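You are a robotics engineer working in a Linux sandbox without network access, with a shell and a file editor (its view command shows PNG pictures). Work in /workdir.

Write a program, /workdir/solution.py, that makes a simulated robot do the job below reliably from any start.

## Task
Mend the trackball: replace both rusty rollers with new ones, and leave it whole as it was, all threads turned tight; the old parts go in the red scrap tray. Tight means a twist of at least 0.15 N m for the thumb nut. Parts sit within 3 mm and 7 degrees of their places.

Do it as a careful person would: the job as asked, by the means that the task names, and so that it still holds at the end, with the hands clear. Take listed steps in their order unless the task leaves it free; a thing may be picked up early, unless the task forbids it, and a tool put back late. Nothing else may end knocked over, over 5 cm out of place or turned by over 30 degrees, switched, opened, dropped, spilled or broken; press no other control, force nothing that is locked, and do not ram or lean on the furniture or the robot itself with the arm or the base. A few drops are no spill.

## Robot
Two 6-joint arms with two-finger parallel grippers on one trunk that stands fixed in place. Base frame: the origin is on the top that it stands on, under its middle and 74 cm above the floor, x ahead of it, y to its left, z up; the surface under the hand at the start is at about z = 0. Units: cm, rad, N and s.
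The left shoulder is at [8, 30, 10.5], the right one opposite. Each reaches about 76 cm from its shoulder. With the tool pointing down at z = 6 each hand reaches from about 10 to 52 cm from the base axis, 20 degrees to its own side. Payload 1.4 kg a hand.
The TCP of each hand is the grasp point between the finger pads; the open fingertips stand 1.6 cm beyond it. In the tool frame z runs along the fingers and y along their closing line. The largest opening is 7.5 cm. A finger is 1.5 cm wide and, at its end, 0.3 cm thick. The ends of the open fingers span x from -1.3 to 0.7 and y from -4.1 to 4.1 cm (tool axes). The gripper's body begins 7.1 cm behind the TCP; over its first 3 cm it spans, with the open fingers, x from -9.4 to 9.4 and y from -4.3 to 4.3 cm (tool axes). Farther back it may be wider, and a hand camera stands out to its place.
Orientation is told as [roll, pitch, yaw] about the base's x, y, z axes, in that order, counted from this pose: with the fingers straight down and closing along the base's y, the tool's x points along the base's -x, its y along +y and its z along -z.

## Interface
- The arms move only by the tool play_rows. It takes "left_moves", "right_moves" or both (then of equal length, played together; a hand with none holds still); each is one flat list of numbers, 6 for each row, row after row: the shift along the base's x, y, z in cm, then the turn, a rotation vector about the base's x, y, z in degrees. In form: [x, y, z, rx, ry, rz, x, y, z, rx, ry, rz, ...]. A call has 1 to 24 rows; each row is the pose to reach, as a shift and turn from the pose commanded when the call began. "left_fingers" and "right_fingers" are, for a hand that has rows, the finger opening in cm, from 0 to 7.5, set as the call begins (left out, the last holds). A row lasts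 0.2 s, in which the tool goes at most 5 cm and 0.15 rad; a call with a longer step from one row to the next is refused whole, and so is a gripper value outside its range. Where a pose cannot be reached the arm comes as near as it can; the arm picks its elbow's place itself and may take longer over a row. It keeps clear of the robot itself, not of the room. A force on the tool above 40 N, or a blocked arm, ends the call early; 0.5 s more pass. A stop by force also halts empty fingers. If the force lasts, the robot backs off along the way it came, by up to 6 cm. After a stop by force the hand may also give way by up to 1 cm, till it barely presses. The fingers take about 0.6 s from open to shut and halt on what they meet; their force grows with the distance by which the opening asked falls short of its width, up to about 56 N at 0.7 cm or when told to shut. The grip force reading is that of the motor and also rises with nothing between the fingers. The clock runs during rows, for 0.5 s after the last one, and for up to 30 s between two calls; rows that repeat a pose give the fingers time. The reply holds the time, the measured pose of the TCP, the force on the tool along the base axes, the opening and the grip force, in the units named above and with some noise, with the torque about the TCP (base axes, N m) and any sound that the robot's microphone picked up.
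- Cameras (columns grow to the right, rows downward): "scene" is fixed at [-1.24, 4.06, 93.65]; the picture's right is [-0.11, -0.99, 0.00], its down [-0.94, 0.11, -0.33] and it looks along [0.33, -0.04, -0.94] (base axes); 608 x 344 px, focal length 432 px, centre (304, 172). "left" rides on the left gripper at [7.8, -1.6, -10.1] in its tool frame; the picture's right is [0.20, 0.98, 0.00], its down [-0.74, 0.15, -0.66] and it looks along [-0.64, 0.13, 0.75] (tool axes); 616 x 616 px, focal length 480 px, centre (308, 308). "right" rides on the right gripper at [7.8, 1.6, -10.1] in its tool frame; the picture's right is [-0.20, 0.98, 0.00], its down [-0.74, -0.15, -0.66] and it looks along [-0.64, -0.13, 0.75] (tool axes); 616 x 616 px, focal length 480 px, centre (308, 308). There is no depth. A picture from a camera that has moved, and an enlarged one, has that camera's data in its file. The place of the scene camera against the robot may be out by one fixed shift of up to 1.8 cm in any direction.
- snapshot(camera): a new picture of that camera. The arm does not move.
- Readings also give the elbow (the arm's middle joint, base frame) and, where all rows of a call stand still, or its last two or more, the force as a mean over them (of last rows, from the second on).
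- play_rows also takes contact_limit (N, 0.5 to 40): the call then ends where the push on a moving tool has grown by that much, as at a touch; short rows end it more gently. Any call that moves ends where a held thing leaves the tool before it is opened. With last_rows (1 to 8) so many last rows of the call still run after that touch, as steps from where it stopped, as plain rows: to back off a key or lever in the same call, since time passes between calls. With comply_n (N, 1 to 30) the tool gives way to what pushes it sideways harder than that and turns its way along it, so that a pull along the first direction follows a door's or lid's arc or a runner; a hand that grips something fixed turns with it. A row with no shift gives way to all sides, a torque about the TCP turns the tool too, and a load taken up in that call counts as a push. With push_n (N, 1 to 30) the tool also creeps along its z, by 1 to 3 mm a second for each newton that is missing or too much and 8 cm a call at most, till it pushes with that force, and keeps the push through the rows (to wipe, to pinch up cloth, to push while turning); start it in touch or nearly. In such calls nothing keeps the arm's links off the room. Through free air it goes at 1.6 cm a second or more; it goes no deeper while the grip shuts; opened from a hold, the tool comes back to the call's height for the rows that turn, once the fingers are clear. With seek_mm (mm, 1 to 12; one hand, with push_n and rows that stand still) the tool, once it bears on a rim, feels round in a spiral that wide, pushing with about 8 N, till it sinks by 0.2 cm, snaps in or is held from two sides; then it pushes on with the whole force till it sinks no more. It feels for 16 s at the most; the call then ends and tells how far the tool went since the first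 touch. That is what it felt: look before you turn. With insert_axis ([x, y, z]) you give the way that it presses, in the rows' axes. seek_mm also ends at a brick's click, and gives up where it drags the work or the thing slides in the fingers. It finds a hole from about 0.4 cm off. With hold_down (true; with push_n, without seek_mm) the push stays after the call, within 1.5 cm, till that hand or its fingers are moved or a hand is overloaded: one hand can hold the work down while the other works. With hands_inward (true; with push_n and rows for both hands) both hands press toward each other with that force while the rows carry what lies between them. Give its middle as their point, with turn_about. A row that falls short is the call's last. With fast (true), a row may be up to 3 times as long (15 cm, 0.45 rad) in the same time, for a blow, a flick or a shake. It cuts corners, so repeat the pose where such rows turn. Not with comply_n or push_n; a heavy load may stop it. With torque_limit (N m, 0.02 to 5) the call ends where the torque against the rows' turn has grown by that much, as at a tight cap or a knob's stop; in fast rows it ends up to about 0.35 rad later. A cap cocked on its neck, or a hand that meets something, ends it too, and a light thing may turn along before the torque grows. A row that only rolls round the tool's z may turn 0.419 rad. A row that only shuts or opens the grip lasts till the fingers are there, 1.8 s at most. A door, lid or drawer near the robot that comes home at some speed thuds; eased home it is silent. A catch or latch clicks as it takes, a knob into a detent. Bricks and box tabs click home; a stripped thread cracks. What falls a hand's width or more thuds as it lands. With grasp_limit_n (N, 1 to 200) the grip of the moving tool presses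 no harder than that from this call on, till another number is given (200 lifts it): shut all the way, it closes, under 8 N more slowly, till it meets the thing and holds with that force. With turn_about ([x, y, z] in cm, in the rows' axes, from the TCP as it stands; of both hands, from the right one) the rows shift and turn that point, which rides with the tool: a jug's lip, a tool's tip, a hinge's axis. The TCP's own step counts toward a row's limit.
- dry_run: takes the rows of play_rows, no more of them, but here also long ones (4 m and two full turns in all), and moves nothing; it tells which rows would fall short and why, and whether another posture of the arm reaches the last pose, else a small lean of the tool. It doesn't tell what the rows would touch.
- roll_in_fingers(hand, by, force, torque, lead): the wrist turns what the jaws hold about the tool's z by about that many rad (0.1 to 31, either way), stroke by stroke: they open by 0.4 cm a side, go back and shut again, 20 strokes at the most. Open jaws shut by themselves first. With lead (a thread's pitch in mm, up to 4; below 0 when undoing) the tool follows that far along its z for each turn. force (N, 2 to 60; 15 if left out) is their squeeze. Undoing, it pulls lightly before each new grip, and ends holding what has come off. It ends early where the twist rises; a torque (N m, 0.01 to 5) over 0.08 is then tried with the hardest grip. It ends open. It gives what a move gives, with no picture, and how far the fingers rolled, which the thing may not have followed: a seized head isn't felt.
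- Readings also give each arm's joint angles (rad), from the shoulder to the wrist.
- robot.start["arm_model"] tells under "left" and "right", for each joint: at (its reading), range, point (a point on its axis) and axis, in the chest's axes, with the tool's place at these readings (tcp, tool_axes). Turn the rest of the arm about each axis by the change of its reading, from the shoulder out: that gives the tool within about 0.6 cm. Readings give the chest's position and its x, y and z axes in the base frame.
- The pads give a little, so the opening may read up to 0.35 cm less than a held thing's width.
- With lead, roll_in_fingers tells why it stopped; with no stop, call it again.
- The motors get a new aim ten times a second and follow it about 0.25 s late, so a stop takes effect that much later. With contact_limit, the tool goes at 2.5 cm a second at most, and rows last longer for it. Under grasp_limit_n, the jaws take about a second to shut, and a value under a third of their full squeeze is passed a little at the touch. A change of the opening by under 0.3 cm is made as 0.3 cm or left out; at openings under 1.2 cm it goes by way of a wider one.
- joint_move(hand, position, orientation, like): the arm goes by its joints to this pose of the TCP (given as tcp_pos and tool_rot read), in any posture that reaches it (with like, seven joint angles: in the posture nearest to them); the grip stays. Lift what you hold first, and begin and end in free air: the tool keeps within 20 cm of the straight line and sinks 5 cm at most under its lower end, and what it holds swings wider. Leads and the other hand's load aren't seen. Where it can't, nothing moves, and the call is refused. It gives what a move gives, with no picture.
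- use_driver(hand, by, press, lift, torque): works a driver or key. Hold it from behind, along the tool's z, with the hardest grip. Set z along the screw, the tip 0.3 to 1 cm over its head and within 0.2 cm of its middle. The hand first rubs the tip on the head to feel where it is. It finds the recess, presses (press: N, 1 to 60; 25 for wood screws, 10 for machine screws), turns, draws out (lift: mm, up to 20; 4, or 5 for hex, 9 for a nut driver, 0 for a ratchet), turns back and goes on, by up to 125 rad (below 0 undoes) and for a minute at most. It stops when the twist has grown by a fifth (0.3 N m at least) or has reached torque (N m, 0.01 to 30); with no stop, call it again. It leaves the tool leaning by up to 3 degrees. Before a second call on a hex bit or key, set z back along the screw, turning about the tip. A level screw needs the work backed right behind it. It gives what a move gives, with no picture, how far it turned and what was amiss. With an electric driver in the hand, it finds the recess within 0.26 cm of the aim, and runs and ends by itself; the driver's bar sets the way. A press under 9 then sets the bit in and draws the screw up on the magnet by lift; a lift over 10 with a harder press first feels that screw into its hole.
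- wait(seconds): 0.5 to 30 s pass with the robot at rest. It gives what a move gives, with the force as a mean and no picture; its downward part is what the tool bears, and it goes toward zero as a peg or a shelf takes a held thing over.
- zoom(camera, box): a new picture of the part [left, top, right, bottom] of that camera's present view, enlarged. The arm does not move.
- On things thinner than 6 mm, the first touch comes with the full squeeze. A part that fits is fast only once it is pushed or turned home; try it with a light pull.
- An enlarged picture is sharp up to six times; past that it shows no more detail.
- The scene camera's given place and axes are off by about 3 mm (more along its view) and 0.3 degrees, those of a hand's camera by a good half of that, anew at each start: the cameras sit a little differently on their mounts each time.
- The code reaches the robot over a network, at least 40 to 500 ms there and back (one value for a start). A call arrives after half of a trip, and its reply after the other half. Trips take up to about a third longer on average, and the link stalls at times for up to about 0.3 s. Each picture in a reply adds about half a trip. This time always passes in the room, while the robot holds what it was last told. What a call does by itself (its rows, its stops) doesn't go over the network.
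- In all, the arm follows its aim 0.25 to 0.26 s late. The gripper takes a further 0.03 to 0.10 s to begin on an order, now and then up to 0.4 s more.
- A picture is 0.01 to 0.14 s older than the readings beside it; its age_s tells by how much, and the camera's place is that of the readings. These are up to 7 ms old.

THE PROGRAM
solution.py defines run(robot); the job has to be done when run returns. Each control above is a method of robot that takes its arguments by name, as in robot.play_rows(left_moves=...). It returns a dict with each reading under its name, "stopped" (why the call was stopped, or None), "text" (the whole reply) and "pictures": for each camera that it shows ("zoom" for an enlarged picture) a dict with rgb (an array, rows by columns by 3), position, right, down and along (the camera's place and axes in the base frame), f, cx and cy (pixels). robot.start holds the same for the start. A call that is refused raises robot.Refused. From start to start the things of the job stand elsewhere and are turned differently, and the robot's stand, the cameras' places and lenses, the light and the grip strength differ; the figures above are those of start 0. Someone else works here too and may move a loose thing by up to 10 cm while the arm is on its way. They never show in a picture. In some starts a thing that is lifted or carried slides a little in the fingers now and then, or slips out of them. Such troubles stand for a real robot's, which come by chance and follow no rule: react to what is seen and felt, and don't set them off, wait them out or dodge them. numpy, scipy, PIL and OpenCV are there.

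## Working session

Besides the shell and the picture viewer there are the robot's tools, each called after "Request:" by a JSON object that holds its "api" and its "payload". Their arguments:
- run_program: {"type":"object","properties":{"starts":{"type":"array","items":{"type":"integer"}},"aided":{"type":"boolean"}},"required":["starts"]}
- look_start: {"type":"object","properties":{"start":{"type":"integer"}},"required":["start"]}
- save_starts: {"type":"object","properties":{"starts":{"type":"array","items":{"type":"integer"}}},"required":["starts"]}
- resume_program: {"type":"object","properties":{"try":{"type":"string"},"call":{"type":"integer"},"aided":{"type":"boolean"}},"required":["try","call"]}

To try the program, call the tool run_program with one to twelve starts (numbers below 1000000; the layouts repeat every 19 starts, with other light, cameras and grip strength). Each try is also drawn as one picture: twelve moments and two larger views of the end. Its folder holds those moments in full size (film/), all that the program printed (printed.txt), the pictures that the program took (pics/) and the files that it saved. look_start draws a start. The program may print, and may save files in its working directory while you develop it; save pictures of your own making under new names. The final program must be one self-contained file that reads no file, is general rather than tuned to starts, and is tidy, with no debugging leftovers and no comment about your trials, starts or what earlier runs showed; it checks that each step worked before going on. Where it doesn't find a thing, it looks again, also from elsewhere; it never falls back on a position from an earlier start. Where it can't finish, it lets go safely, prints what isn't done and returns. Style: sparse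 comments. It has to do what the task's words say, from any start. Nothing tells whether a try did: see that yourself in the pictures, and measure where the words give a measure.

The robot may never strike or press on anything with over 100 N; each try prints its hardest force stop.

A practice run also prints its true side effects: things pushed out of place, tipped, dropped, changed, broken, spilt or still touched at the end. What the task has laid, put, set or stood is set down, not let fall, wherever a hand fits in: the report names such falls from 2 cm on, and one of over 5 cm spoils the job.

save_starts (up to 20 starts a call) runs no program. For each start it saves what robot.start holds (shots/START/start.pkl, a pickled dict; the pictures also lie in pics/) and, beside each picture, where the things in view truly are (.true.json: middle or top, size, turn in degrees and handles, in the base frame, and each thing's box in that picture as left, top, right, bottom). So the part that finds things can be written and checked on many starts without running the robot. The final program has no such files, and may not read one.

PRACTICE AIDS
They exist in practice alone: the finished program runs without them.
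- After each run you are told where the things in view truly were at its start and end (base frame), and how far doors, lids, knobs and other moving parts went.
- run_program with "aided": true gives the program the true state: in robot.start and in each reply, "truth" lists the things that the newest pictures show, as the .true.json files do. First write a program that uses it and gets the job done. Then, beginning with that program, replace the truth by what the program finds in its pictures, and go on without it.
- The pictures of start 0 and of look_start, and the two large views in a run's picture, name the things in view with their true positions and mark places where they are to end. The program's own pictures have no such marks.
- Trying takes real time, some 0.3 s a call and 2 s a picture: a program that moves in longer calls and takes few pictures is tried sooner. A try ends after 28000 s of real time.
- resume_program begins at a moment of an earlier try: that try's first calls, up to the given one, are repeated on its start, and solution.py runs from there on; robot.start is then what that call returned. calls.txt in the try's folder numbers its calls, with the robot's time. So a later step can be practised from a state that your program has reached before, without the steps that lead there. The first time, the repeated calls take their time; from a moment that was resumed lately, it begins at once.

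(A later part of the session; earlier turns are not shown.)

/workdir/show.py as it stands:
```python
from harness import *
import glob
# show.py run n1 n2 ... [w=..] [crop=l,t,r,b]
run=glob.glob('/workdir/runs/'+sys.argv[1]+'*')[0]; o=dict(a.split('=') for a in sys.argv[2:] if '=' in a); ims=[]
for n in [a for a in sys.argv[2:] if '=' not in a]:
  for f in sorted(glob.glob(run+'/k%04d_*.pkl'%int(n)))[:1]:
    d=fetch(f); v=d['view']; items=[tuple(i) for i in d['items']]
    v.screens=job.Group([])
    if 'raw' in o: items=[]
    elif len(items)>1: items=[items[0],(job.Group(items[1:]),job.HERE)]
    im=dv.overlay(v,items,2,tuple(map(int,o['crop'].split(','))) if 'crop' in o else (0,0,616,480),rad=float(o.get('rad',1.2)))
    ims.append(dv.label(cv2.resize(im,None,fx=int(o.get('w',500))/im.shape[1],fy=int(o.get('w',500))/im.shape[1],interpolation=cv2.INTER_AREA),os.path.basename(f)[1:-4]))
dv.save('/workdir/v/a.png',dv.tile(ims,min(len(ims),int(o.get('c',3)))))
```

Request:
{"api": "run_program", "payload": {"starts": [39,45,48,49,50,51,52,53,54,55], "aided": true}}

```text
start 39: the program ran to its end; ended at 333 s after 209 calls; force stops 0; side effects: none; picture: runs/040_start39/film.png
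truly, at the start (base frame, cm): new roller middle [21.3, -19.5, 2.5], turned -147.0 degrees; new roller middle [19.0, 0.2, 2.4], turned -11.0 degrees; ball middle [31.3, 7.6, 4.9], turned -90.0 degrees; trackball cover middle [31.3, 7.6, 5.7], turned -90.0 degrees; thumb nut middle [26.3, 12.6, 6.9], turned -90.0 degrees; thumb nut middle [36.3, 2.6, 6.9], turned -90.0 degrees; red scrap tray top [39.8, -15.4, 1.8], turned 90.0 degrees; scrap tray middle [39.8, -15.4, 2.7], turned -90.0 degrees; trackball base middle [31.3, 7.6, 4.2], turned -90.0 degrees; trackball project board middle [31.3, 7.6, 1.6], turned -90.0 degrees; trackball leaflet middle [57.1, 9.7, 13.3], turned -90.0 degrees; patch lead middle [20.5, 57.5, 0.3]; phono plug middle [29.8, 66.5, 0.6], turned -90.0 degrees; patch lead middle [20.5, 64.4, 0.3]
truly, at the end (base frame, cm): new roller middle [21.3, -19.5, 2.5], turned -147.0 degrees; new roller middle [19.0, 0.2, 2.4], turned -11.0 degrees; ball middle [31.3, 7.6, 4.9], turned -90.0 degrees; trackball cover middle [31.3, 7.6, 5.7], turned -90.0 degrees; thumb nut middle [26.3, 12.6, 6.9], turned -90.0 degrees; thumb nut middle [35.5, -0.6, 2.0], turned -104.0 degrees; rusty roller middle [34.6, 6.8, 3.6], turned -90.0 degrees; red scrap tray top [39.8, -15.4, 1.8], turned 90.0 degrees; scrap tray middle [39.8, -15.4, 2.7], turned -90.0 degrees; trackball base middle [31.3, 7.6, 4.2], turned -90.0 degrees; trackball project board middle [31.3, 7.6, 1.6], turned -90.0 degrees; trackball leaflet middle [57.1, 9.7, 13.3], turned -90.0 degrees
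#108 Mishap: the arm was stopped on its way
#127 Mishap: a thumb nut is not where it was
#143 Mishap: a thumb nut is not where it was
#159 Mishap: a thumb nut is not where it was
#179 Mishap: no hand can get at a thumb nut
#189 Mishap: a thumb nut is not where it was
f 0.37 {((35.5, -0.6, 2.0), 0), ((26.3, 12.6, 6.9), 0)} (12.94 -18.80 2.06 y-0) False
end step 7 calls 207 sim 333 wall 513 cpu 48

start 45: the program ran to its end; ended at 215 s after 126 calls; force stops 0; side effects: none; picture: runs/040_start45/film.png
truly, at the start (base frame, cm): new roller middle [18.7, 6.8, 2.4], turned 152.0 degrees; new roller middle [21.2, 14.5, 2.4], turned 106.0 degrees; ball middle [31.3, 7.6, 4.9], turned -90.0 degrees; trackball cover middle [31.3, 7.6, 5.7], turned -90.0 degrees; thumb nut middle [26.3, 12.6, 6.9], turned -90.0 degrees; thumb nut middle [36.3, 2.6, 6.9], turned -90.0 degrees; red scrap tray top [39.8, -15.4, 1.8], turned 90.0 degrees; scrap tray middle [39.8, -15.4, 2.7], turned -90.0 degrees; trackball base middle [31.3, 7.6, 4.2], turned -90.0 degrees; trackball project board middle [31.3, 7.6, 1.6], turned -90.0 degrees; trackball leaflet middle [57.2, 6.4, 13.3], turned -89.0 degrees
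truly, at the end (base frame, cm): new roller middle [18.7, 6.8, 2.4], turned 152.0 degrees; new roller middle [21.2, 14.5, 2.4], turned 106.0 degrees; ball middle [31.3, 7.7, 4.9], turned -90.0 degrees; trackball cover middle [31.3, 7.6, 5.7], turned -90.0 degrees; thumb nut middle [26.3, 12.6, 6.9], turned -90.0 degrees; thumb nut middle [35.8, -2.0, 2.0], turned 143.0 degrees; rusty roller middle [34.7, 6.9, 3.6], turned -90.0 degrees; rusty roller middle [30.6, 11.0, 3.6], turned -180.0 degrees; red scrap tray top [39.8, -15.4, 1.8], turned 90.0 degrees; trackball base middle [31.3, 7.6, 4.2], turned -90.0 degrees; trackball project board middle [31.3, 7.6, 1.6], turned -90.0 degrees; scrap tray middle [39.8, -15.4, 2.7], turned -90.0 degrees; trackball leaflet middle [57.2, 6.4, 13.3], turned -89.0 degrees
#115 Mishap: the arm was stopped on its way
f 0.22 {((26.3, 12.6, 6.9), 0), ((35.8, -2.0, 2.0), 180)} (4.35 -9.67 1.37 y0) False
end step 7 calls 124 sim 213 wall 381 cpu 33

start 48: the program ran to its end; ended at 234 s after 120 calls; force stops 0; side effects: none; picture: runs/040_start48/film.png
truly, at the start (base frame, cm): new roller middle [22.5, 6.1, 2.3], turned -23.0 degrees; new roller middle [16.0, -12.2, 1.1], turned -127.0 degrees; ball middle [36.3, 7.6, 4.9], turned -90.0 degrees; trackball cover middle [36.3, 7.6, 5.7], turned -90.0 degrees; thumb nut middle [31.3, 12.6, 6.9], turned -90.0 degrees; thumb nut middle [41.3, 2.6, 6.9], turned -90.0 degrees; red scrap tray top [44.8, -15.4, 1.8], turned 90.0 degrees; scrap tray middle [44.8, -15.4, 2.7], turned -90.0 degrees; trackball base middle [36.3, 7.6, 4.2], turned -90.0 degrees; trackball project board middle [36.3, 7.6, 1.6], turned -90.0 degrees; trackball leaflet middle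 [61.3, 7.6, 13.3], turned -90.0 degrees; patch lead middle [25.5, 57.5, 0.3]; phono plug middle [34.8, 62.3, 0.6], turned -90.0 degrees; phono plug middle [34.8, 66.5, 0.6], turned -90.0 degrees; patch lead middle [25.5, 64.4, 0.3]
truly, at the end (base frame, cm): new roller middle [22.4, 6.1, 2.3], turned -23.0 degrees; new roller middle [16.0, -12.2, 1.1], turned -127.0 degrees; ball middle [36.4, 7.6, 4.9], turned -90.0 degrees; trackball cover middle [36.3, 7.6, 5.7], turned -90.0 degrees; thumb nut middle [31.3, 12.6, 6.9], turned -90.0 degrees; thumb nut middle [39.0, -0.4, 2.3], turned -123.0 degrees; rusty roller middle [39.7, 6.9, 3.6], turned -90.0 degrees; red scrap tray top [44.8, -15.4, 1.8], turned 90.0 degrees; scrap tray middle [44.8, -15.4, 2.7], turned -90.0 degrees; trackball leaflet middle [61.3, 7.6, 13.3], turned -90.0 degrees; trackball base middle [36.3, 7.6, 4.2], turned -90.0 degrees; trackball project board middle [36.3, 7.6, 1.6], turned -90.0 degrees
#109 Mishap: the arm was stopped on its way
f 0.60 {((39.0, -0.4, 2.3), 31), ((31.3, 12.6, 6.9), 0)} (13.18 -28.73 1.85 y0) False
end step 7 calls 118 sim 231 wall 417 cpu 30

start 49: the program ran to its end; ended at 198 s after 117 calls; force stops 0; side effects: none; picture: runs/040_start49/film.png
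truly, at the start (base frame, cm): new roller middle [30.8, 9.2, 2.4], turned 80.0 degrees; new roller middle [20.1, -15.6, 1.8], turned 132.0 degrees; ball middle [36.3, -2.4, 4.9], turned -90.0 degrees; trackball cover middle [36.3, -2.4, 5.7], turned -90.0 degrees; thumb nut middle [31.3, 2.6, 6.9], turned -90.0 degrees; thumb nut middle [41.3, -7.4, 6.9], turned -90.0 degrees; red scrap tray top [44.8, -25.4, 1.8], turned 90.0 degrees; scrap tray middle [44.8, -25.4, 2.7], turned -90.0 degrees; monitor plug middle [35.1, 45.3, 0.6], turned -90.0 degrees; monitor plug middle [35.1, 49.5, 0.6], turned -90.0 degrees; patch lead middle [25.5, 47.5, 0.3]; phono plug middle [34.8, 52.3, 0.6], turned -90.0 degrees; trackball base middle [36.3, -2.4, 4.2], turned -90.0 degrees; phono plug middle [34.8, 56.5, 0.6], turned -90.0 degrees; trackball project board middle [36.3, -2.4, 1.6], turned -90.0 degrees; patch lead middle [25.5, 54.4, 0.3]
truly, at the end (base frame, cm): new roller middle [30.8, 9.2, 2.4], turned 80.0 degrees; new roller middle [20.1, -15.6, 1.8], turned 132.0 degrees; ball middle [36.4, -2.4, 4.9], turned -90.0 degrees; trackball cover middle [36.3, -2.4, 5.7], turned -90.0 degrees; thumb nut middle [31.3, 2.6, 6.9], turned -90.0 degrees; thumb nut middle [39.2, -12.0, 2.0], turned -125.0 degrees; rusty roller middle [39.7, -3.1, 3.6], turned -90.0 degrees; red scrap tray top [44.8, -25.4, 1.8], turned 90.0 degrees; trackball base middle [36.3, -2.4, 4.2], turned -90.0 degrees; trackball project board middle [36.3, -2.4, 1.6], turned -90.0 degrees; patch lead middle [25.5, 47.5, 0.3]; scrap tray middle [44.8, -25.4, 2.7], turned -90.0 degrees; monitor plug middle [35.1, 45.3, 0.6], turned -90.0 degrees; monitor plug middle [35.1, 49.5, 0.6], turned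 -90.0 degrees; patch lead middle [25.5, 54.4, 0.3]; phono plug middle [34.8, 52.3, 0.6], turned -90.0 degrees
#107 Mishap: the arm was stopped on its way
f 0.55 {((31.3, 2.6, 6.9), 0), ((39.2, -12.0, 2.0), 0)} (2.93 -9.63 1.41 y0) False
end step 7 calls 115 sim 198 wall 373 cpu 39

start 50: the program ran to its end; ended at 204 s after 121 calls; force stops 0; side effects: none; picture: runs/040_start50/film.png
truly, at the start (base frame, cm): new roller middle [20.1, -13.6, 1.8], turned -136.0 degrees; ball middle [36.3, 2.6, 4.9], turned -90.0 degrees; trackball cover middle [36.3, 2.6, 5.7], turned -90.0 degrees; thumb nut middle [31.3, 7.6, 6.9], turned -90.0 degrees; thumb nut middle [41.3, -2.4, 6.9], turned -90.0 degrees; red scrap tray top [42.1, -15.5, 1.8], turned -80.0 degrees; scrap tray middle [42.1, -15.5, 2.7], turned 100.0 degrees; monitor plug middle [35.1, 50.3, 0.6], turned -90.0 degrees; monitor plug middle [35.1, 54.5, 0.6], turned -90.0 degrees; trackball base middle [36.3, 2.6, 4.2], turned -90.0 degrees; trackball project board middle [36.3, 2.6, 1.6], turned -90.0 degrees; patch lead middle [25.5, 52.5, 0.3]; phono plug middle [34.8, 57.3, 0.6], turned -90.0 degrees; phono plug middle [34.8, 61.5, 0.6], turned -90.0 degrees; trackball leaflet middle [61.3, 2.6, 13.3], turned -90.0 degrees
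truly, at the end (base frame, cm): new roller middle [20.1, -13.6, 1.8], turned -136.0 degrees; new roller middle [30.4, -27.1, 2.4], turned 155.0 degrees; ball middle [36.3, 2.6, 4.9], turned -90.0 degrees; trackball cover middle [36.3, 2.6, 5.7], turned -90.0 degrees; thumb nut middle [31.3, 7.5, 6.9], turned -90.0 degrees; thumb nut middle [31.9, -8.8, 2.0], turned -155.0 degrees; rusty roller middle [39.7, 1.8, 3.6], turned -90.0 degrees; rusty roller middle [35.6, 5.9, 3.6], turned -180.0 degrees; red scrap tray top [42.1, -15.5, 1.8], turned -80.0 degrees; scrap tray middle [42.1, -15.5, 2.7], turned 100.0 degrees; trackball base middle [36.3, 2.6, 4.2], turned -90.0 degrees; trackball project board middle [36.3, 2.6, 1.6], turned -90.0 degrees; patch lead middle [25.5, 52.5, 0.3]; monitor plug middle [35.1, 50.3, 0.6], turned -90.0 degrees; patch lead middle [25.5, 59.4, 0.3]; phono plug middle [34.8, 61.5, 0.6], turned -90.0 degrees
#111 Mishap: the arm was stopped on its way
f 0.86 {((31.3, 7.5, 6.9), 0), ((31.9, -8.8, 2.0), 0)} (-4.43 -11.43 1.40 y0) False
end step 7 calls 119 sim 203 wall 401 cpu 49

start 51: the program ran to its end; ended at 202 s after 137 calls; force stops 0; side effects: none; picture: runs/040_start51/film.png
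truly, at the start (base frame, cm): new roller middle [19.4, -7.4, 1.7], turned -138.0 degrees; new roller middle [24.2, -17.9, 2.4], turned -14.0 degrees; ball middle [36.3, 7.6, 4.9], turned -90.0 degrees; trackball cover middle [36.3, 7.6, 5.7], turned -90.0 degrees; thumb nut middle [31.3, 12.6, 6.9], turned -90.0 degrees; thumb nut middle [41.3, 2.6, 6.9], turned -90.0 degrees; red scrap tray top [44.8, -15.4, 1.8], turned 90.0 degrees; scrap tray middle [44.8, -15.4, 2.7], turned -90.0 degrees; trackball base middle [36.3, 7.6, 4.2], turned -90.0 degrees; trackball project board middle [36.3, 7.6, 1.6], turned -90.0 degrees; monitor plug middle [35.1, 55.3, 0.6], turned -90.0 degrees; trackball leaflet middle [61.3, 7.6, 13.3], turned -90.0 degrees
truly, at the end (base frame, cm): new roller middle [19.4, -7.4, 1.7], turned -138.0 degrees; new roller middle [24.2, -17.9, 2.4], turned -14.0 degrees; ball middle [36.3, 7.6, 4.9], turned -90.0 degrees; trackball cover middle [36.3, 7.6, 5.7], turned -90.0 degrees; thumb nut middle [31.3, 12.6, 6.9], turned -90.0 degrees; thumb nut middle [32.3, -4.3, 2.0], turned 7.0 degrees; rusty roller middle [35.6, 10.9, 3.6], turned 180.0 degrees; red scrap tray top [44.8, -15.4, 1.8], turned 90.0 degrees; trackball base middle [36.3, 7.6, 4.2], turned -90.0 degrees; trackball project board middle [36.3, 7.6, 1.6], turned -90.0 degrees; scrap tray middle [44.8, -15.4, 2.7], turned -90.0 degrees; trackball leaflet middle [61.3, 7.6, 13.3], turned -90.0 degrees
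#102 Mishap: the arm was stopped on its way
f 0.25 {((32.3, -4.3, 2.0), 0), ((31.3, 12.6, 6.9), 0)} (-3.95 -11.90 1.40 y0) False
end step 7 calls 135 sim 201 wall 348 cpu 29

start 52: the program ran to its end; ended at 235 s after 145 calls; force stops 0; side effects: none; picture: runs/040_start52/film.png
truly, at the start (base frame, cm): new roller middle [22.1, -14.0, 2.4], turned -101.0 degrees; new roller middle [31.3, -8.2, 2.4], turned 51.0 degrees; ball middle [36.3, 7.6, 4.9], turned -90.0 degrees; trackball cover middle [36.3, 7.6, 5.7], turned -90.0 degrees; thumb nut middle [31.3, 12.6, 6.9], turned -90.0 degrees; thumb nut middle [41.3, 2.6, 6.9], turned -90.0 degrees; red scrap tray top [44.8, -15.4, 1.8], turned 90.0 degrees; scrap tray middle [44.8, -15.4, 2.7], turned -90.0 degrees; trackball base middle [36.3, 7.6, 4.2], turned -90.0 degrees; trackball project board middle [36.3, 7.6, 1.6], turned -90.0 degrees; monitor plug middle [35.1, 55.3, 0.6], turned -90.0 degrees; monitor plug middle [35.1, 59.5, 0.6], turned -90.0 degrees; trackball leaflet middle [62.1, 5.2, 13.3], turned -89.0 degrees; patch lead middle [25.5, 57.5, 0.3]; phono plug middle [34.8, 62.3, 0.6], turned -90.0 degrees; phono plug middle [34.8, 66.5, 0.6], turned -90.0 degrees
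truly, at the end (base frame, cm): new roller middle [22.1, -14.0, 2.4], turned -101.0 degrees; new roller middle [31.3, -8.2, 2.4], turned 51.0 degrees; ball middle [36.3, 7.6, 4.9], turned -90.0 degrees; trackball cover middle [36.3, 7.5, 5.7], turned -90.0 degrees; thumb nut middle [31.4, 12.6, 6.9], turned -90.0 degrees; thumb nut middle [35.3, -1.1, 2.0], turned -63.0 degrees; rusty roller middle [39.7, 6.8, 3.6], turned -90.0 degrees; rusty roller middle [35.6, 10.9, 3.6], turned 180.0 degrees; red scrap tray top [44.8, -15.4, 1.8], turned 90.0 degrees; trackball base middle [36.3, 7.5, 4.2], turned -90.0 degrees; trackball project board middle [36.3, 7.6, 1.6], turned -90.0 degrees; scrap tray middle [44.8, -15.4, 2.7], turned -90.0 degrees; patch lead middle [25.5, 64.4, 0.3]; trackball leaflet middle [62.1, 5.2, 13.3], turned -89.0 degrees
#134 Mishap: the arm was stopped on its way
f 0.25 {((35.3, -1.1, 2.0), 0), ((31.4, 12.6, 6.9), 0)} (-1.03 -8.78 1.41 y0) False
end step 7 calls 143 sim 233 wall 418 cpu 27

start 53: the program ran to its end; ended at 292 s after 132 calls; force stops 0; side effects: none; picture: runs/040_start53/film.png
truly, at the start (base frame, cm): new roller middle [32.9, 18.6, 2.4], turned -33.0 degrees; new roller middle [11.6, 8.2, 1.1], turned -146.0 degrees; ball middle [31.3, 7.6, 4.9], turned -90.0 degrees; trackball cover middle [31.3, 7.6, 5.7], turned -90.0 degrees; thumb nut middle [26.3, 12.6, 6.9], turned -90.0 degrees; thumb nut middle [36.3, 2.6, 6.9], turned -90.0 degrees; red scrap tray top [39.8, -15.4, 1.8], turned 90.0 degrees; scrap tray middle [39.8, -15.4, 2.7], turned -90.0 degrees; trackball base middle [31.3, 7.6, 4.2], turned -90.0 degrees; trackball project board middle [31.3, 7.6, 1.6], turned -90.0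 degrees; trackball leaflet middle [56.9, 8.9, 13.3], turned -90.0 degrees; monitor plug middle [30.1, 55.3, 0.6], turned -90.0 degrees; monitor plug middle [30.1, 59.5, 0.6], turned -90.0 degrees; patch lead middle [20.5, 57.5, 0.3]; phono plug middle [29.8, 62.3, 0.6], turned -90.0 degrees; phono plug middle [29.8, 66.5, 0.6], turned -90.0 degrees
truly, at the end (base frame, cm): new roller middle [32.9, 18.6, 2.5], turned -33.0 degrees; new roller middle [11.6, 8.2, 1.1], turned -146.0 degrees; ball middle [31.3, 7.6, 4.9], turned -91.0 degrees; trackball cover middle [31.3, 7.6, 5.7], turned -90.0 degrees; thumb nut middle [26.3, 12.6, 6.9], turned -90.0 degrees; thumb nut middle [28.4, -5.9, 2.0], turned 108.0 degrees; rusty roller middle [34.6, 6.8, 3.6], turned -90.0 degrees; rusty roller middle [30.6, 10.9, 3.6], turned 179.0 degrees; red scrap tray top [39.8, -15.4, 1.8], turned 90.0 degrees; scrap tray middle [39.8, -15.4, 2.7], turned -90.0 degrees; trackball base middle [31.3, 7.6, 4.2], turned -90.0 degrees; trackball project board middle [31.3, 7.6, 1.6], turned -90.0 degrees; monitor plug middle [30.1, 55.3, 0.6], turned -90.0 degrees; patch lead middle [20.5, 57.5, 0.3]; monitor plug middle [30.1, 59.5, 0.6], turned -90.0 degrees; phono plug middle [29.8, 62.3, 0.6], turned -90.0 degrees
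#105 Mishap: the arm was stopped on its way
#114 Mishap: a thumb nut is not where it was
f 0.39 {((26.3, 12.6, 6.9), 0), ((28.4, -5.9, 2.0), 180)} (-3.01 -13.54 1.38 y-0) False
end step 7 calls 130 sim 289 wall 476 cpu 40

start 54: the program ran to its end; ended at 224 s after 124 calls; force stops 0; side effects: none; picture: runs/040_start54/film.png
truly, at the start (base frame, cm): new roller middle [19.8, -6.8, 1.8], turned 150.0 degrees; new roller middle [32.2, -28.9, 2.4], turned -41.0 degrees; ball middle [36.3, -2.4, 4.9], turned -90.0 degrees; trackball cover middle [36.3, -2.4, 5.7], turned -90.0 degrees; thumb nut middle [31.3, 2.6, 6.9], turned -90.0 degrees; thumb nut middle [41.3, -7.4, 6.9], turned -90.0 degrees; red scrap tray top [43.9, -24.8, 1.8], turned -77.0 degrees; scrap tray middle [43.9, -24.8, 2.7], turned 103.0 degrees; monitor plug middle [35.1, 45.3, 0.6], turned -90.0 degrees; monitor plug middle [35.1, 49.5, 0.6], turned -90.0 degrees; patch lead middle [25.5, 47.5, 0.3]; phono plug middle [34.8, 52.3, 0.6], turned -90.0 degrees; trackball base middle [36.3, -2.4, 4.2], turned -90.0 degrees; trackball project board middle [36.3, -2.4, 1.6], turned -90.0 degrees; phono plug middle [34.8, 56.5, 0.6], turned -90.0 degrees; patch lead middle [25.5, 54.4, 0.3]
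truly, at the end (base frame, cm): new roller middle [19.8, -6.8, 1.8], turned 150.0 degrees; new roller middle [32.2, -28.9, 2.4], turned -41.0 degrees; ball middle [36.3, -2.4, 4.9], turned -90.0 degrees; trackball cover middle [36.3, -2.4, 5.7], turned -90.0 degrees; thumb nut middle [31.3, 2.6, 6.9], turned -90.0 degrees; thumb nut middle [40.0, -10.8, 2.0], turned -134.0 degrees; rusty roller middle [39.6, -3.2, 3.6], turned -90.0 degrees; red scrap tray top [43.9, -24.8, 1.8], turned -77.0 degrees; trackball base middle [36.3, -2.4, 4.2], turned -90.0 degrees; trackball project board middle [36.3, -2.4, 1.6], turned -90.0 degrees; patch lead middle [25.5, 47.5, 0.3]; scrap tray middle [43.9, -24.8, 2.7], turned 103.0 degrees; patch lead middle [25.5, 54.4, 0.3]; phono plug middle [34.8, 56.5, 0.6], turned -90.0 degrees; trackball leaflet middle [62.2, -2.0, 13.3], turned -90.0 degrees
#114 Mishap: the arm was stopped on its way
f 0.43 {((31.3, 2.6, 6.9), 0), ((40.0, -10.8, 2.0), 0)} (3.73 -8.43 1.41 y0) False
end step 7 calls 122 sim 222 wall 410 cpu 24

start 55: the program ran to its end; ended at 212 s after 128 calls; force stops 0; side effects: none; picture: runs/040_start55/film.png
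truly, at the start (base frame, cm): new roller middle [24.7, 2.1, 2.4], turned 42.0 degrees; new roller middle [40.7, -1.6, 2.4], turned 180.0 degrees; ball middle [36.3, 7.6, 4.9], turned -90.0 degrees; trackball cover middle [36.3, 7.6, 5.7], turned -90.0 degrees; thumb nut middle [31.3, 12.6, 6.9], turned -90.0 degrees; thumb nut middle [41.3, 2.6, 6.9], turned -90.0 degrees; red scrap tray top [44.8, -15.4, 1.8], turned 90.0 degrees; scrap tray middle [44.8, -15.4, 2.7], turned -90.0 degrees; trackball base middle [36.3, 7.6, 4.2], turned -90.0 degrees; trackball project board middle [36.3, 7.6, 1.6], turned -90.0 degrees; monitor plug middle [35.1, 55.3, 0.6], turned -90.0 degrees; trackball leaflet middle [61.3, 7.6, 13.3], turned -90.0 degrees; monitor plug middle [35.1, 59.5, 0.6], turned -90.0 degrees; patch lead middle [25.5, 57.5, 0.3]; phono plug middle [34.8, 62.3, 0.6], turned -90.0 degrees; phono plug middle [34.8, 66.5, 0.6], turned -90.0 degrees
truly, at the end (base frame, cm): new roller middle [24.7, 2.1, 2.4], turned 42.0 degrees; new roller middle [40.7, -1.6, 2.4], turned 180.0 degrees; ball middle [36.3, 7.6, 4.9], turned -90.0 degrees; trackball cover middle [36.3, 7.6, 5.7], turned -90.0 degrees; thumb nut middle [31.3, 12.6, 6.9], turned -90.0 degrees; thumb nut middle [35.9, -1.0, 2.3], turned -127.0 degrees; rusty roller middle [39.7, 6.9, 3.6], turned -90.0 degrees; red scrap tray top [44.8, -15.4, 1.8], turned 90.0 degrees; trackball base middle [36.3, 7.6, 4.2], turned -90.0 degrees; trackball project board middle [36.3, 7.6, 1.6], turned -90.0 degrees; scrap tray middle [44.8, -15.4, 2.7], turned -90.0 degrees; patch lead middle [25.5, 57.5, 0.3]; phono plug middle [34.8, 62.3, 0.6], turned -90.0 degrees; patch lead middle [25.5, 64.4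, 0.3]; trackball leaflet middle [61.3, 7.6, 13.3], turned -90.0 degrees; phono plug middle [34.8, 66.5, 0.6], turned -90.0 degrees
#107 Mishap: the arm was stopped on its way
f 0.62 {((35.9, -1.0, 2.3), 32), ((31.3, 12.6, 6.9), 0)} (1.67 -9.13 2.70 y-0) False
end step 7 calls 126 sim 210 wall 407 cpu 31
```

```bash
cd /workdir && for s in 39 48 55; do echo == $s; awk '/DROP/{f=1} f' runs/040_start$s/trace.txt | cut -c1-150 | grep -v "RECOVER\|grip" | head -62; done
```

```text
== 39
#106 DROP at (4.59 -8.49 9.94 y125 l2)
#108 MISHAP Mishap: the arm was stopped on its way
#109   load thumb nut None [0.00 0.00 0.00 0.0 0.0 0.0] (3.80 -9.20 7.83 y113) w0.00 case 0.66/211[-0.08 0.08 -0.07 -0.0 0.1 0.1] ar 0.59/146[-0.01 -0
#112   travel right (1.70 -11.29 12.88 y46 l4) 3.2s
#114   peer (array([ 3.8, -9.2]), 0) case 0.62/298[-0.01 0.14 0.00 0.2 -0.1 0.1] ar 0.55/77[-0.01 -0.00 0.02 -0.0 -0.1 -0.0]
#114   spot thumb nut ('0.62/1.00', '(4.23 -8.15 1.46 y0)') 0.9s
#115   travel right (0.04 -12.45 10.09 y46 l4) 3.2s
#116   locate thumb nut 0.62/1.00 [-0.01 -0.08 0.01 -0.7 -0.5 0.0] (4.27 -8.21 1.41 y0)  case 0.51/223[0.14 -0.04 0.03 0.0 -0.2 -0.1] ar 0.63/124[-0.0
#117   travel right (-6.72 -40.60 14.87 y-4 l3) 4.4s
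#118   travel left (4.23 -7.84 7.69 y-75 l0) 4.9s
#119   locate thumb nut 0.79/0.33 [0.03 0.07 -0.01 0.4 -0.6 0.0] (4.29 -8.15 1.40 y-0)  case 0.62/137[0.32 0.12 0.04 0.0 0.0 0.2] ar 0.65/188[-0.01 0.
#126    settle z5.15 [-0.17 -0.16 -0.51] -> [-0.04 -0.02 -0.18 0.6 -0.4 -0.0] n6 F[-3.7, 4.3, -1.0] T[0.01, -0.07, 0.03] w3.70 g0
#127   spot thumb nut None 0.0s
#127   locate thumb nut None None (4.29 -8.15 1.40 y-0)  case 0.63/125[0.10 0.07 -0.03 0.1 -0.0 0.0] ar 0.66/181[0.00 -0.00 -0.00 -0.0 -0.1 0.0]
#127 MISHAP Mishap: a thumb nut is not where it was
#130   travel left (2.29 -6.05 12.76 y-45 l7) 2.4s
#132   peer (array([ 4.29, -8.15]), 0) case 0.71/170[-0.06 -0.03 -0.03 0.1 0.1 -0.1] ar 0.62/183[-0.04 0.01 0.04 -0.0 -0.1 -0.1]
#132   spot thumb nut ('0.73/0.60', '(4.32 -8.23 1.30 y-0)') 0.4s
#133   travel left (-6.56 32.90 14.81 y-0 l2) 5.0s
#134   travel right (0.04 -12.43 9.71 y46 l4) 3.8s
#135   locate thumb nut 0.60/1.00 [-0.03 0.07 0.09 1.0 -0.9 0.0] (4.27 -8.17 1.41 y0)  case 0.57/218[0.12 0.05 0.06 0.2 -0.2 -0.2] ar 0.62/115[-0.02 -
#136   travel right (-6.45 -40.05 14.88 y-4 l3) 4.6s
#137   travel left (4.19 -8.16 7.70 y-75 l0) 4.9s
#138   locate thumb nut 0.77/0.41 [0.02 0.01 0.01 0.4 -0.1 0.0] (4.29 -8.17 1.40 y0)  case 0.63/128[0.01 -0.04 -0.02 -0.0 0.0 0.0] ar 0.66/187[-0.01 -
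#142    settle z5.15 [0.07 -0.08 0.09] -> [0.05 -0.05 -0.08 -0.2 0.0 -0.1] n3 F[-1.2, 1.2, -0.5] T[-0.02, -0.02, 0.01] w3.70 g0
#143   spot thumb nut None 0.0s
#143   locate thumb nut None None (4.29 -8.17 1.40 y0)  case 0.59/125[0.07 0.05 -0.01 0.0 -0.0 0.1] ar 0.65/181[0.01 0.00 -0.00 -0.0 0.0 0.0]
#143 MISHAP Mishap: a thumb nut is not where it was
#146   travel left (2.29 -6.14 12.83 y-45 l8) 2.4s
#148   peer (array([ 4.29, -8.17]), 0) case 0.72/159[-0.03 -0.00 -0.02 0.1 0.0 -0.1] ar 0.62/176[-0.03 0.01 0.04 -0.0 -0.0 -0.0]
#148   spot thumb nut ('0.75/0.60', '(4.33 -8.24 1.28 y-0)') 0.4s
#149   travel left (-6.76 33.06 14.99 y-0 l2) 5.0s
#150   travel right (0.15 -12.52 10.09 y46 l4) 3.6s
#151   locate thumb nut 0.65/1.00 [-0.04 0.02 0.09 1.0 -0.5 0.0] (4.27 -8.23 1.40 y0)  case 0.53/224[0.06 -0.05 0.07 0.1 -0.1 -0.0] ar 0.60/128[-0.01 
#152   travel right (-6.58 -40.44 14.93 y-4 l3) 4.4s
#153   travel left (4.65 -8.00 7.69 y-75 l0) 5.1s
#154   locate thumb nut 0.74/0.39 [0.03 0.06 -0.01 0.3 -0.4 -0.0] (4.29 -8.17 1.40 y0)  case 0.61/130[0.07 0.02 0.01 -0.0 -0.0 0.1] ar 0.65/190[-0.00 
#158    settle z5.15 [-0.01 -0.13 0.02] -> [0.02 -0.08 0.00 -0.1 0.1 -0.1] n3 F[-3.7, 4.5, -1.2] T[-0.08, 0.02, -0.02] w3.70 g0
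#159   spot thumb nut None 0.2s
#159   locate thumb nut None None (4.29 -8.17 1.40 y0)  case 0.61/118[0.14 0.12 -0.01 0.1 -0.1 0.1] ar 0.65/174[0.02 0.00 -0.01 -0.1 0.0 0.1]
#159 MISHAP Mishap: a thumb nut is not where it was
#162   travel left (2.04 -6.27 12.88 y-45 l8) 2.4s
#164   peer (array([ 4.29, -8.17]), 0) case 0.71/166[-0.03 0.01 -0.03 0.1 0.1 -0.1] ar 0.62/202[-0.04 0.01 0.04 -0.0 -0.0 -0.1]
#164   spot thumb nut ('0.76/0.61', '(4.28 -8.18 1.36 y0)') 0.4s
#165   travel left (2.20 -5.99 12.91 y30 l4) 4.2s
#166   peer (array([ 4.29, -8.17]), 1.3) case 0.64/363[0.02 0.01 0.00 0.0 0.0 0.0] ar 0.69/75[-0.02 -0.01 0.02 0.0 -0.1 -0.0]
#166   spot thumb nut ('0.59/1.00', '(4.20 -8.22 1.57 y-0)') 0.3s
#167   travel left (2.14 -6.01 13.17 y-119 l4) 5.8s
#168   peer (array([ 4.29, -8.17]), -1.3) case 0.69/192[-0.00 0.08 -0.08 0.2 0.1 0.2] ar 0.62/369[0.01 0.03 0.04 -0.1 -0.1 0.2]
#168   spot thumb nut None 0.5s
#169   travel left (-6.56 32.89 15.07 y-0 l3) 5.5s
#175   scene shift [0.17 0.98 0.23 -0.4 0.1 0.3] origin in base [32.3   7.81 -0.04] by scene [32.35  7.46 -0.11] 3.2s
#175   spot thumb nut ('0.51/0.64', '(-10.94 -28.24 1.48 y-0)') 0.6s
#175   spot thumb nut ('0.68/1.00', '(4.26 -8.28 1.46 y0)') 0.4s
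#176   travel right (0.10 -12.28 9.98 y46 l4) 8.8s
#177   locate thumb nut 0.62/1.00 [-0.01 -0.02 0.03 -0.3 -0.9 -0.0] (4.27 -8.22 1.40 y-0)  case 0.52/231[0.10 -0.01 0.08 0.1 -0.2 0.0] ar 0.62/121[-0.
#178   travel right (0.09 -12.59 9.96 y46 l4) 2.1s
#179   locate thumb nut 0.59/1.00 [0.02 -0.04 -0.00 -0.3 -0.5 -0.0] (4.28 -8.25 1.40 y-0)  case 0.53/257[-0.06 0.03 -0.02 -0.0 0.1 0.0] ar 0.61/134[0.
#179 MISHAP Mishap: no hand can get at a thumb nut
#181   travel right (-6.49 -40.33 15.06 y-4 l4) 4.0s
#182   travel left (4.41 -8.23 8.07 y-75 l1) 4.9s
#183   locate thumb nut 0.73/0.43 [0.00 0.09 0.01 0.0 -0.3 0.0] (4.28 -8.16 1.40 y-0)  case 0.64/122[0.02 -0.06 -0.01 -0.0 -0.0 0.0] ar 0.65/192[-0.01
== 48
#107 DROP at (2.08 -8.54 9.57 y21 l5)
#109 MISHAP Mishap: the arm was stopped on its way
#110   load thumb nut None [0.00 0.00 0.00 0.0 0.0 0.0] (2.24 -8.98 7.30 y9) w0.00 case 0.62/249[0.10 0.12 -0.00 0.1 -0.0 0.0] ar 0.51/65[0.02 0.01 -0
#113   travel left (0.05 -6.96 13.03 y-43 l10) 3.1s
#115   peer (array([ 2.24, -8.98]), 0) case 0.75/202[-0.01 0.07 -0.09 0.2 0.1 -0.1] ar 0.63/193[0.03 0.00 -0.01 -0.1 -0.0 0.1]
#115   spot thumb nut ('0.69/0.60', '(13.92 -26.51 1.87 y-0)') 0.6s
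#116   travel left (-11.18 32.72 15.25 y-1 l2) 6.0s
#117   travel right (10.84 -27.27 10.26 y14 l6) 3.9s
#118   spot thumb nut ('0.60/0.79', '(13.18 -28.73 1.85 y0)') 0.6s
#118   locate thumb nut 0.60/0.79 [-0.74 -2.22 -0.02 0.5 18.3 -0.2] (13.18 -28.73 1.85 y0)  case - ar -
#118 CHECKPOINT 07 t=231
== 55
#105 DROP at (-0.40 -8.91 8.85 y18 l5)
#107 MISHAP Mishap: the arm was stopped on its way
#108   load thumb nut None [0.00 0.00 0.00 0.0 0.0 0.0] (-1.19 -9.34 6.41 y4) w0.00 case 0.66/286[0.03 0.08 -0.02 0.1 0.1 0.0] ar 0.65/148[0.03 0.03 -
#111   travel left (-3.12 -7.24 12.79 y-47 l6) 2.8s
#113   peer (array([-1.19, -9.34]), 0) case 0.75/210[-0.10 -0.00 -0.08 0.1 0.2 -0.2] ar 0.67/203[-0.00 0.00 0.00 -0.0 0.0 -0.0]
#113   spot thumb nut ('0.56/0.92', '(-0.30 -8.56 1.33 y-0)') 0.7s
#114   travel left (-3.08 -7.15 13.00 y27 l4) 4.4s
#115   peer (array([-1.19, -9.34]), 1.3) case 0.72/570[-0.09 -0.07 0.02 -0.0 0.0 -0.4] ar 0.65/104[0.01 0.00 0.01 -0.0 0.1 0.0]
#115   spot thumb nut None 0.8s
#116   travel left (-2.97 -7.03 12.61 y-121 l4) 6.4s
#117   peer (array([-1.19, -9.34]), -1.3) case 0.73/161[-0.08 0.10 -0.11 0.3 0.2 0.0] ar 0.70/399[0.00 0.01 0.02 -0.1 0.0 0.0]
#117   spot thumb nut None 0.7s
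#118   travel left (-11.73 32.33 15.12 y3 l2) 5.6s
#124   scene shift [1.44 0.76 0.41 -0.0 0.3 -0.1] origin in base [36.38  7.65  0.02] by scene [35.42  6.97 -0.27] 3.4s
#124   spot thumb nut ('0.61/0.91', '(-0.47 -8.71 1.44 y0)') 0.5s
#125   travel right (-4.75 -12.95 9.82 y44 l4) 8.0s
#126   spot thumb nut ('0.53/0.94', '(1.67 -9.13 2.70 y-0)') 0.7s
#126   locate thumb nut 0.53/0.94 [2.14 -0.42 1.26 -1.6 12.3 -0.2] (1.67 -9.13 2.70 y-0)  case 0.66/290[0.06 -0.02 0.07 0.1 -0.2 -0.4] ar 0.69/287[0.0
#126 CHECKPOINT 07 t=210
```

```bash
cd /workdir && python show.py 040_start48 115 118 w=500 c=2; cp v/a.png v/b.png; python show.py 040_start55 113 115 126 w=500 c=3; cp v/a.png v/c.png; python show.py 040_start39 119 127 w=500 c=2; python - <<'E'
import cv2,numpy as np
a,b,c=[cv2.imread('/workdir/v/%s.png'%k) for k in 'abc']
W=max(x.shape[1] for x in (a,b,c))
cv2.imwrite('/workdir/v/a.png',np.vstack([np.pad(x,((0,0),(0,W-x.shape[1]),(0,0))) for x in (b,c,a)]))
E
```

```text
(no output)
```

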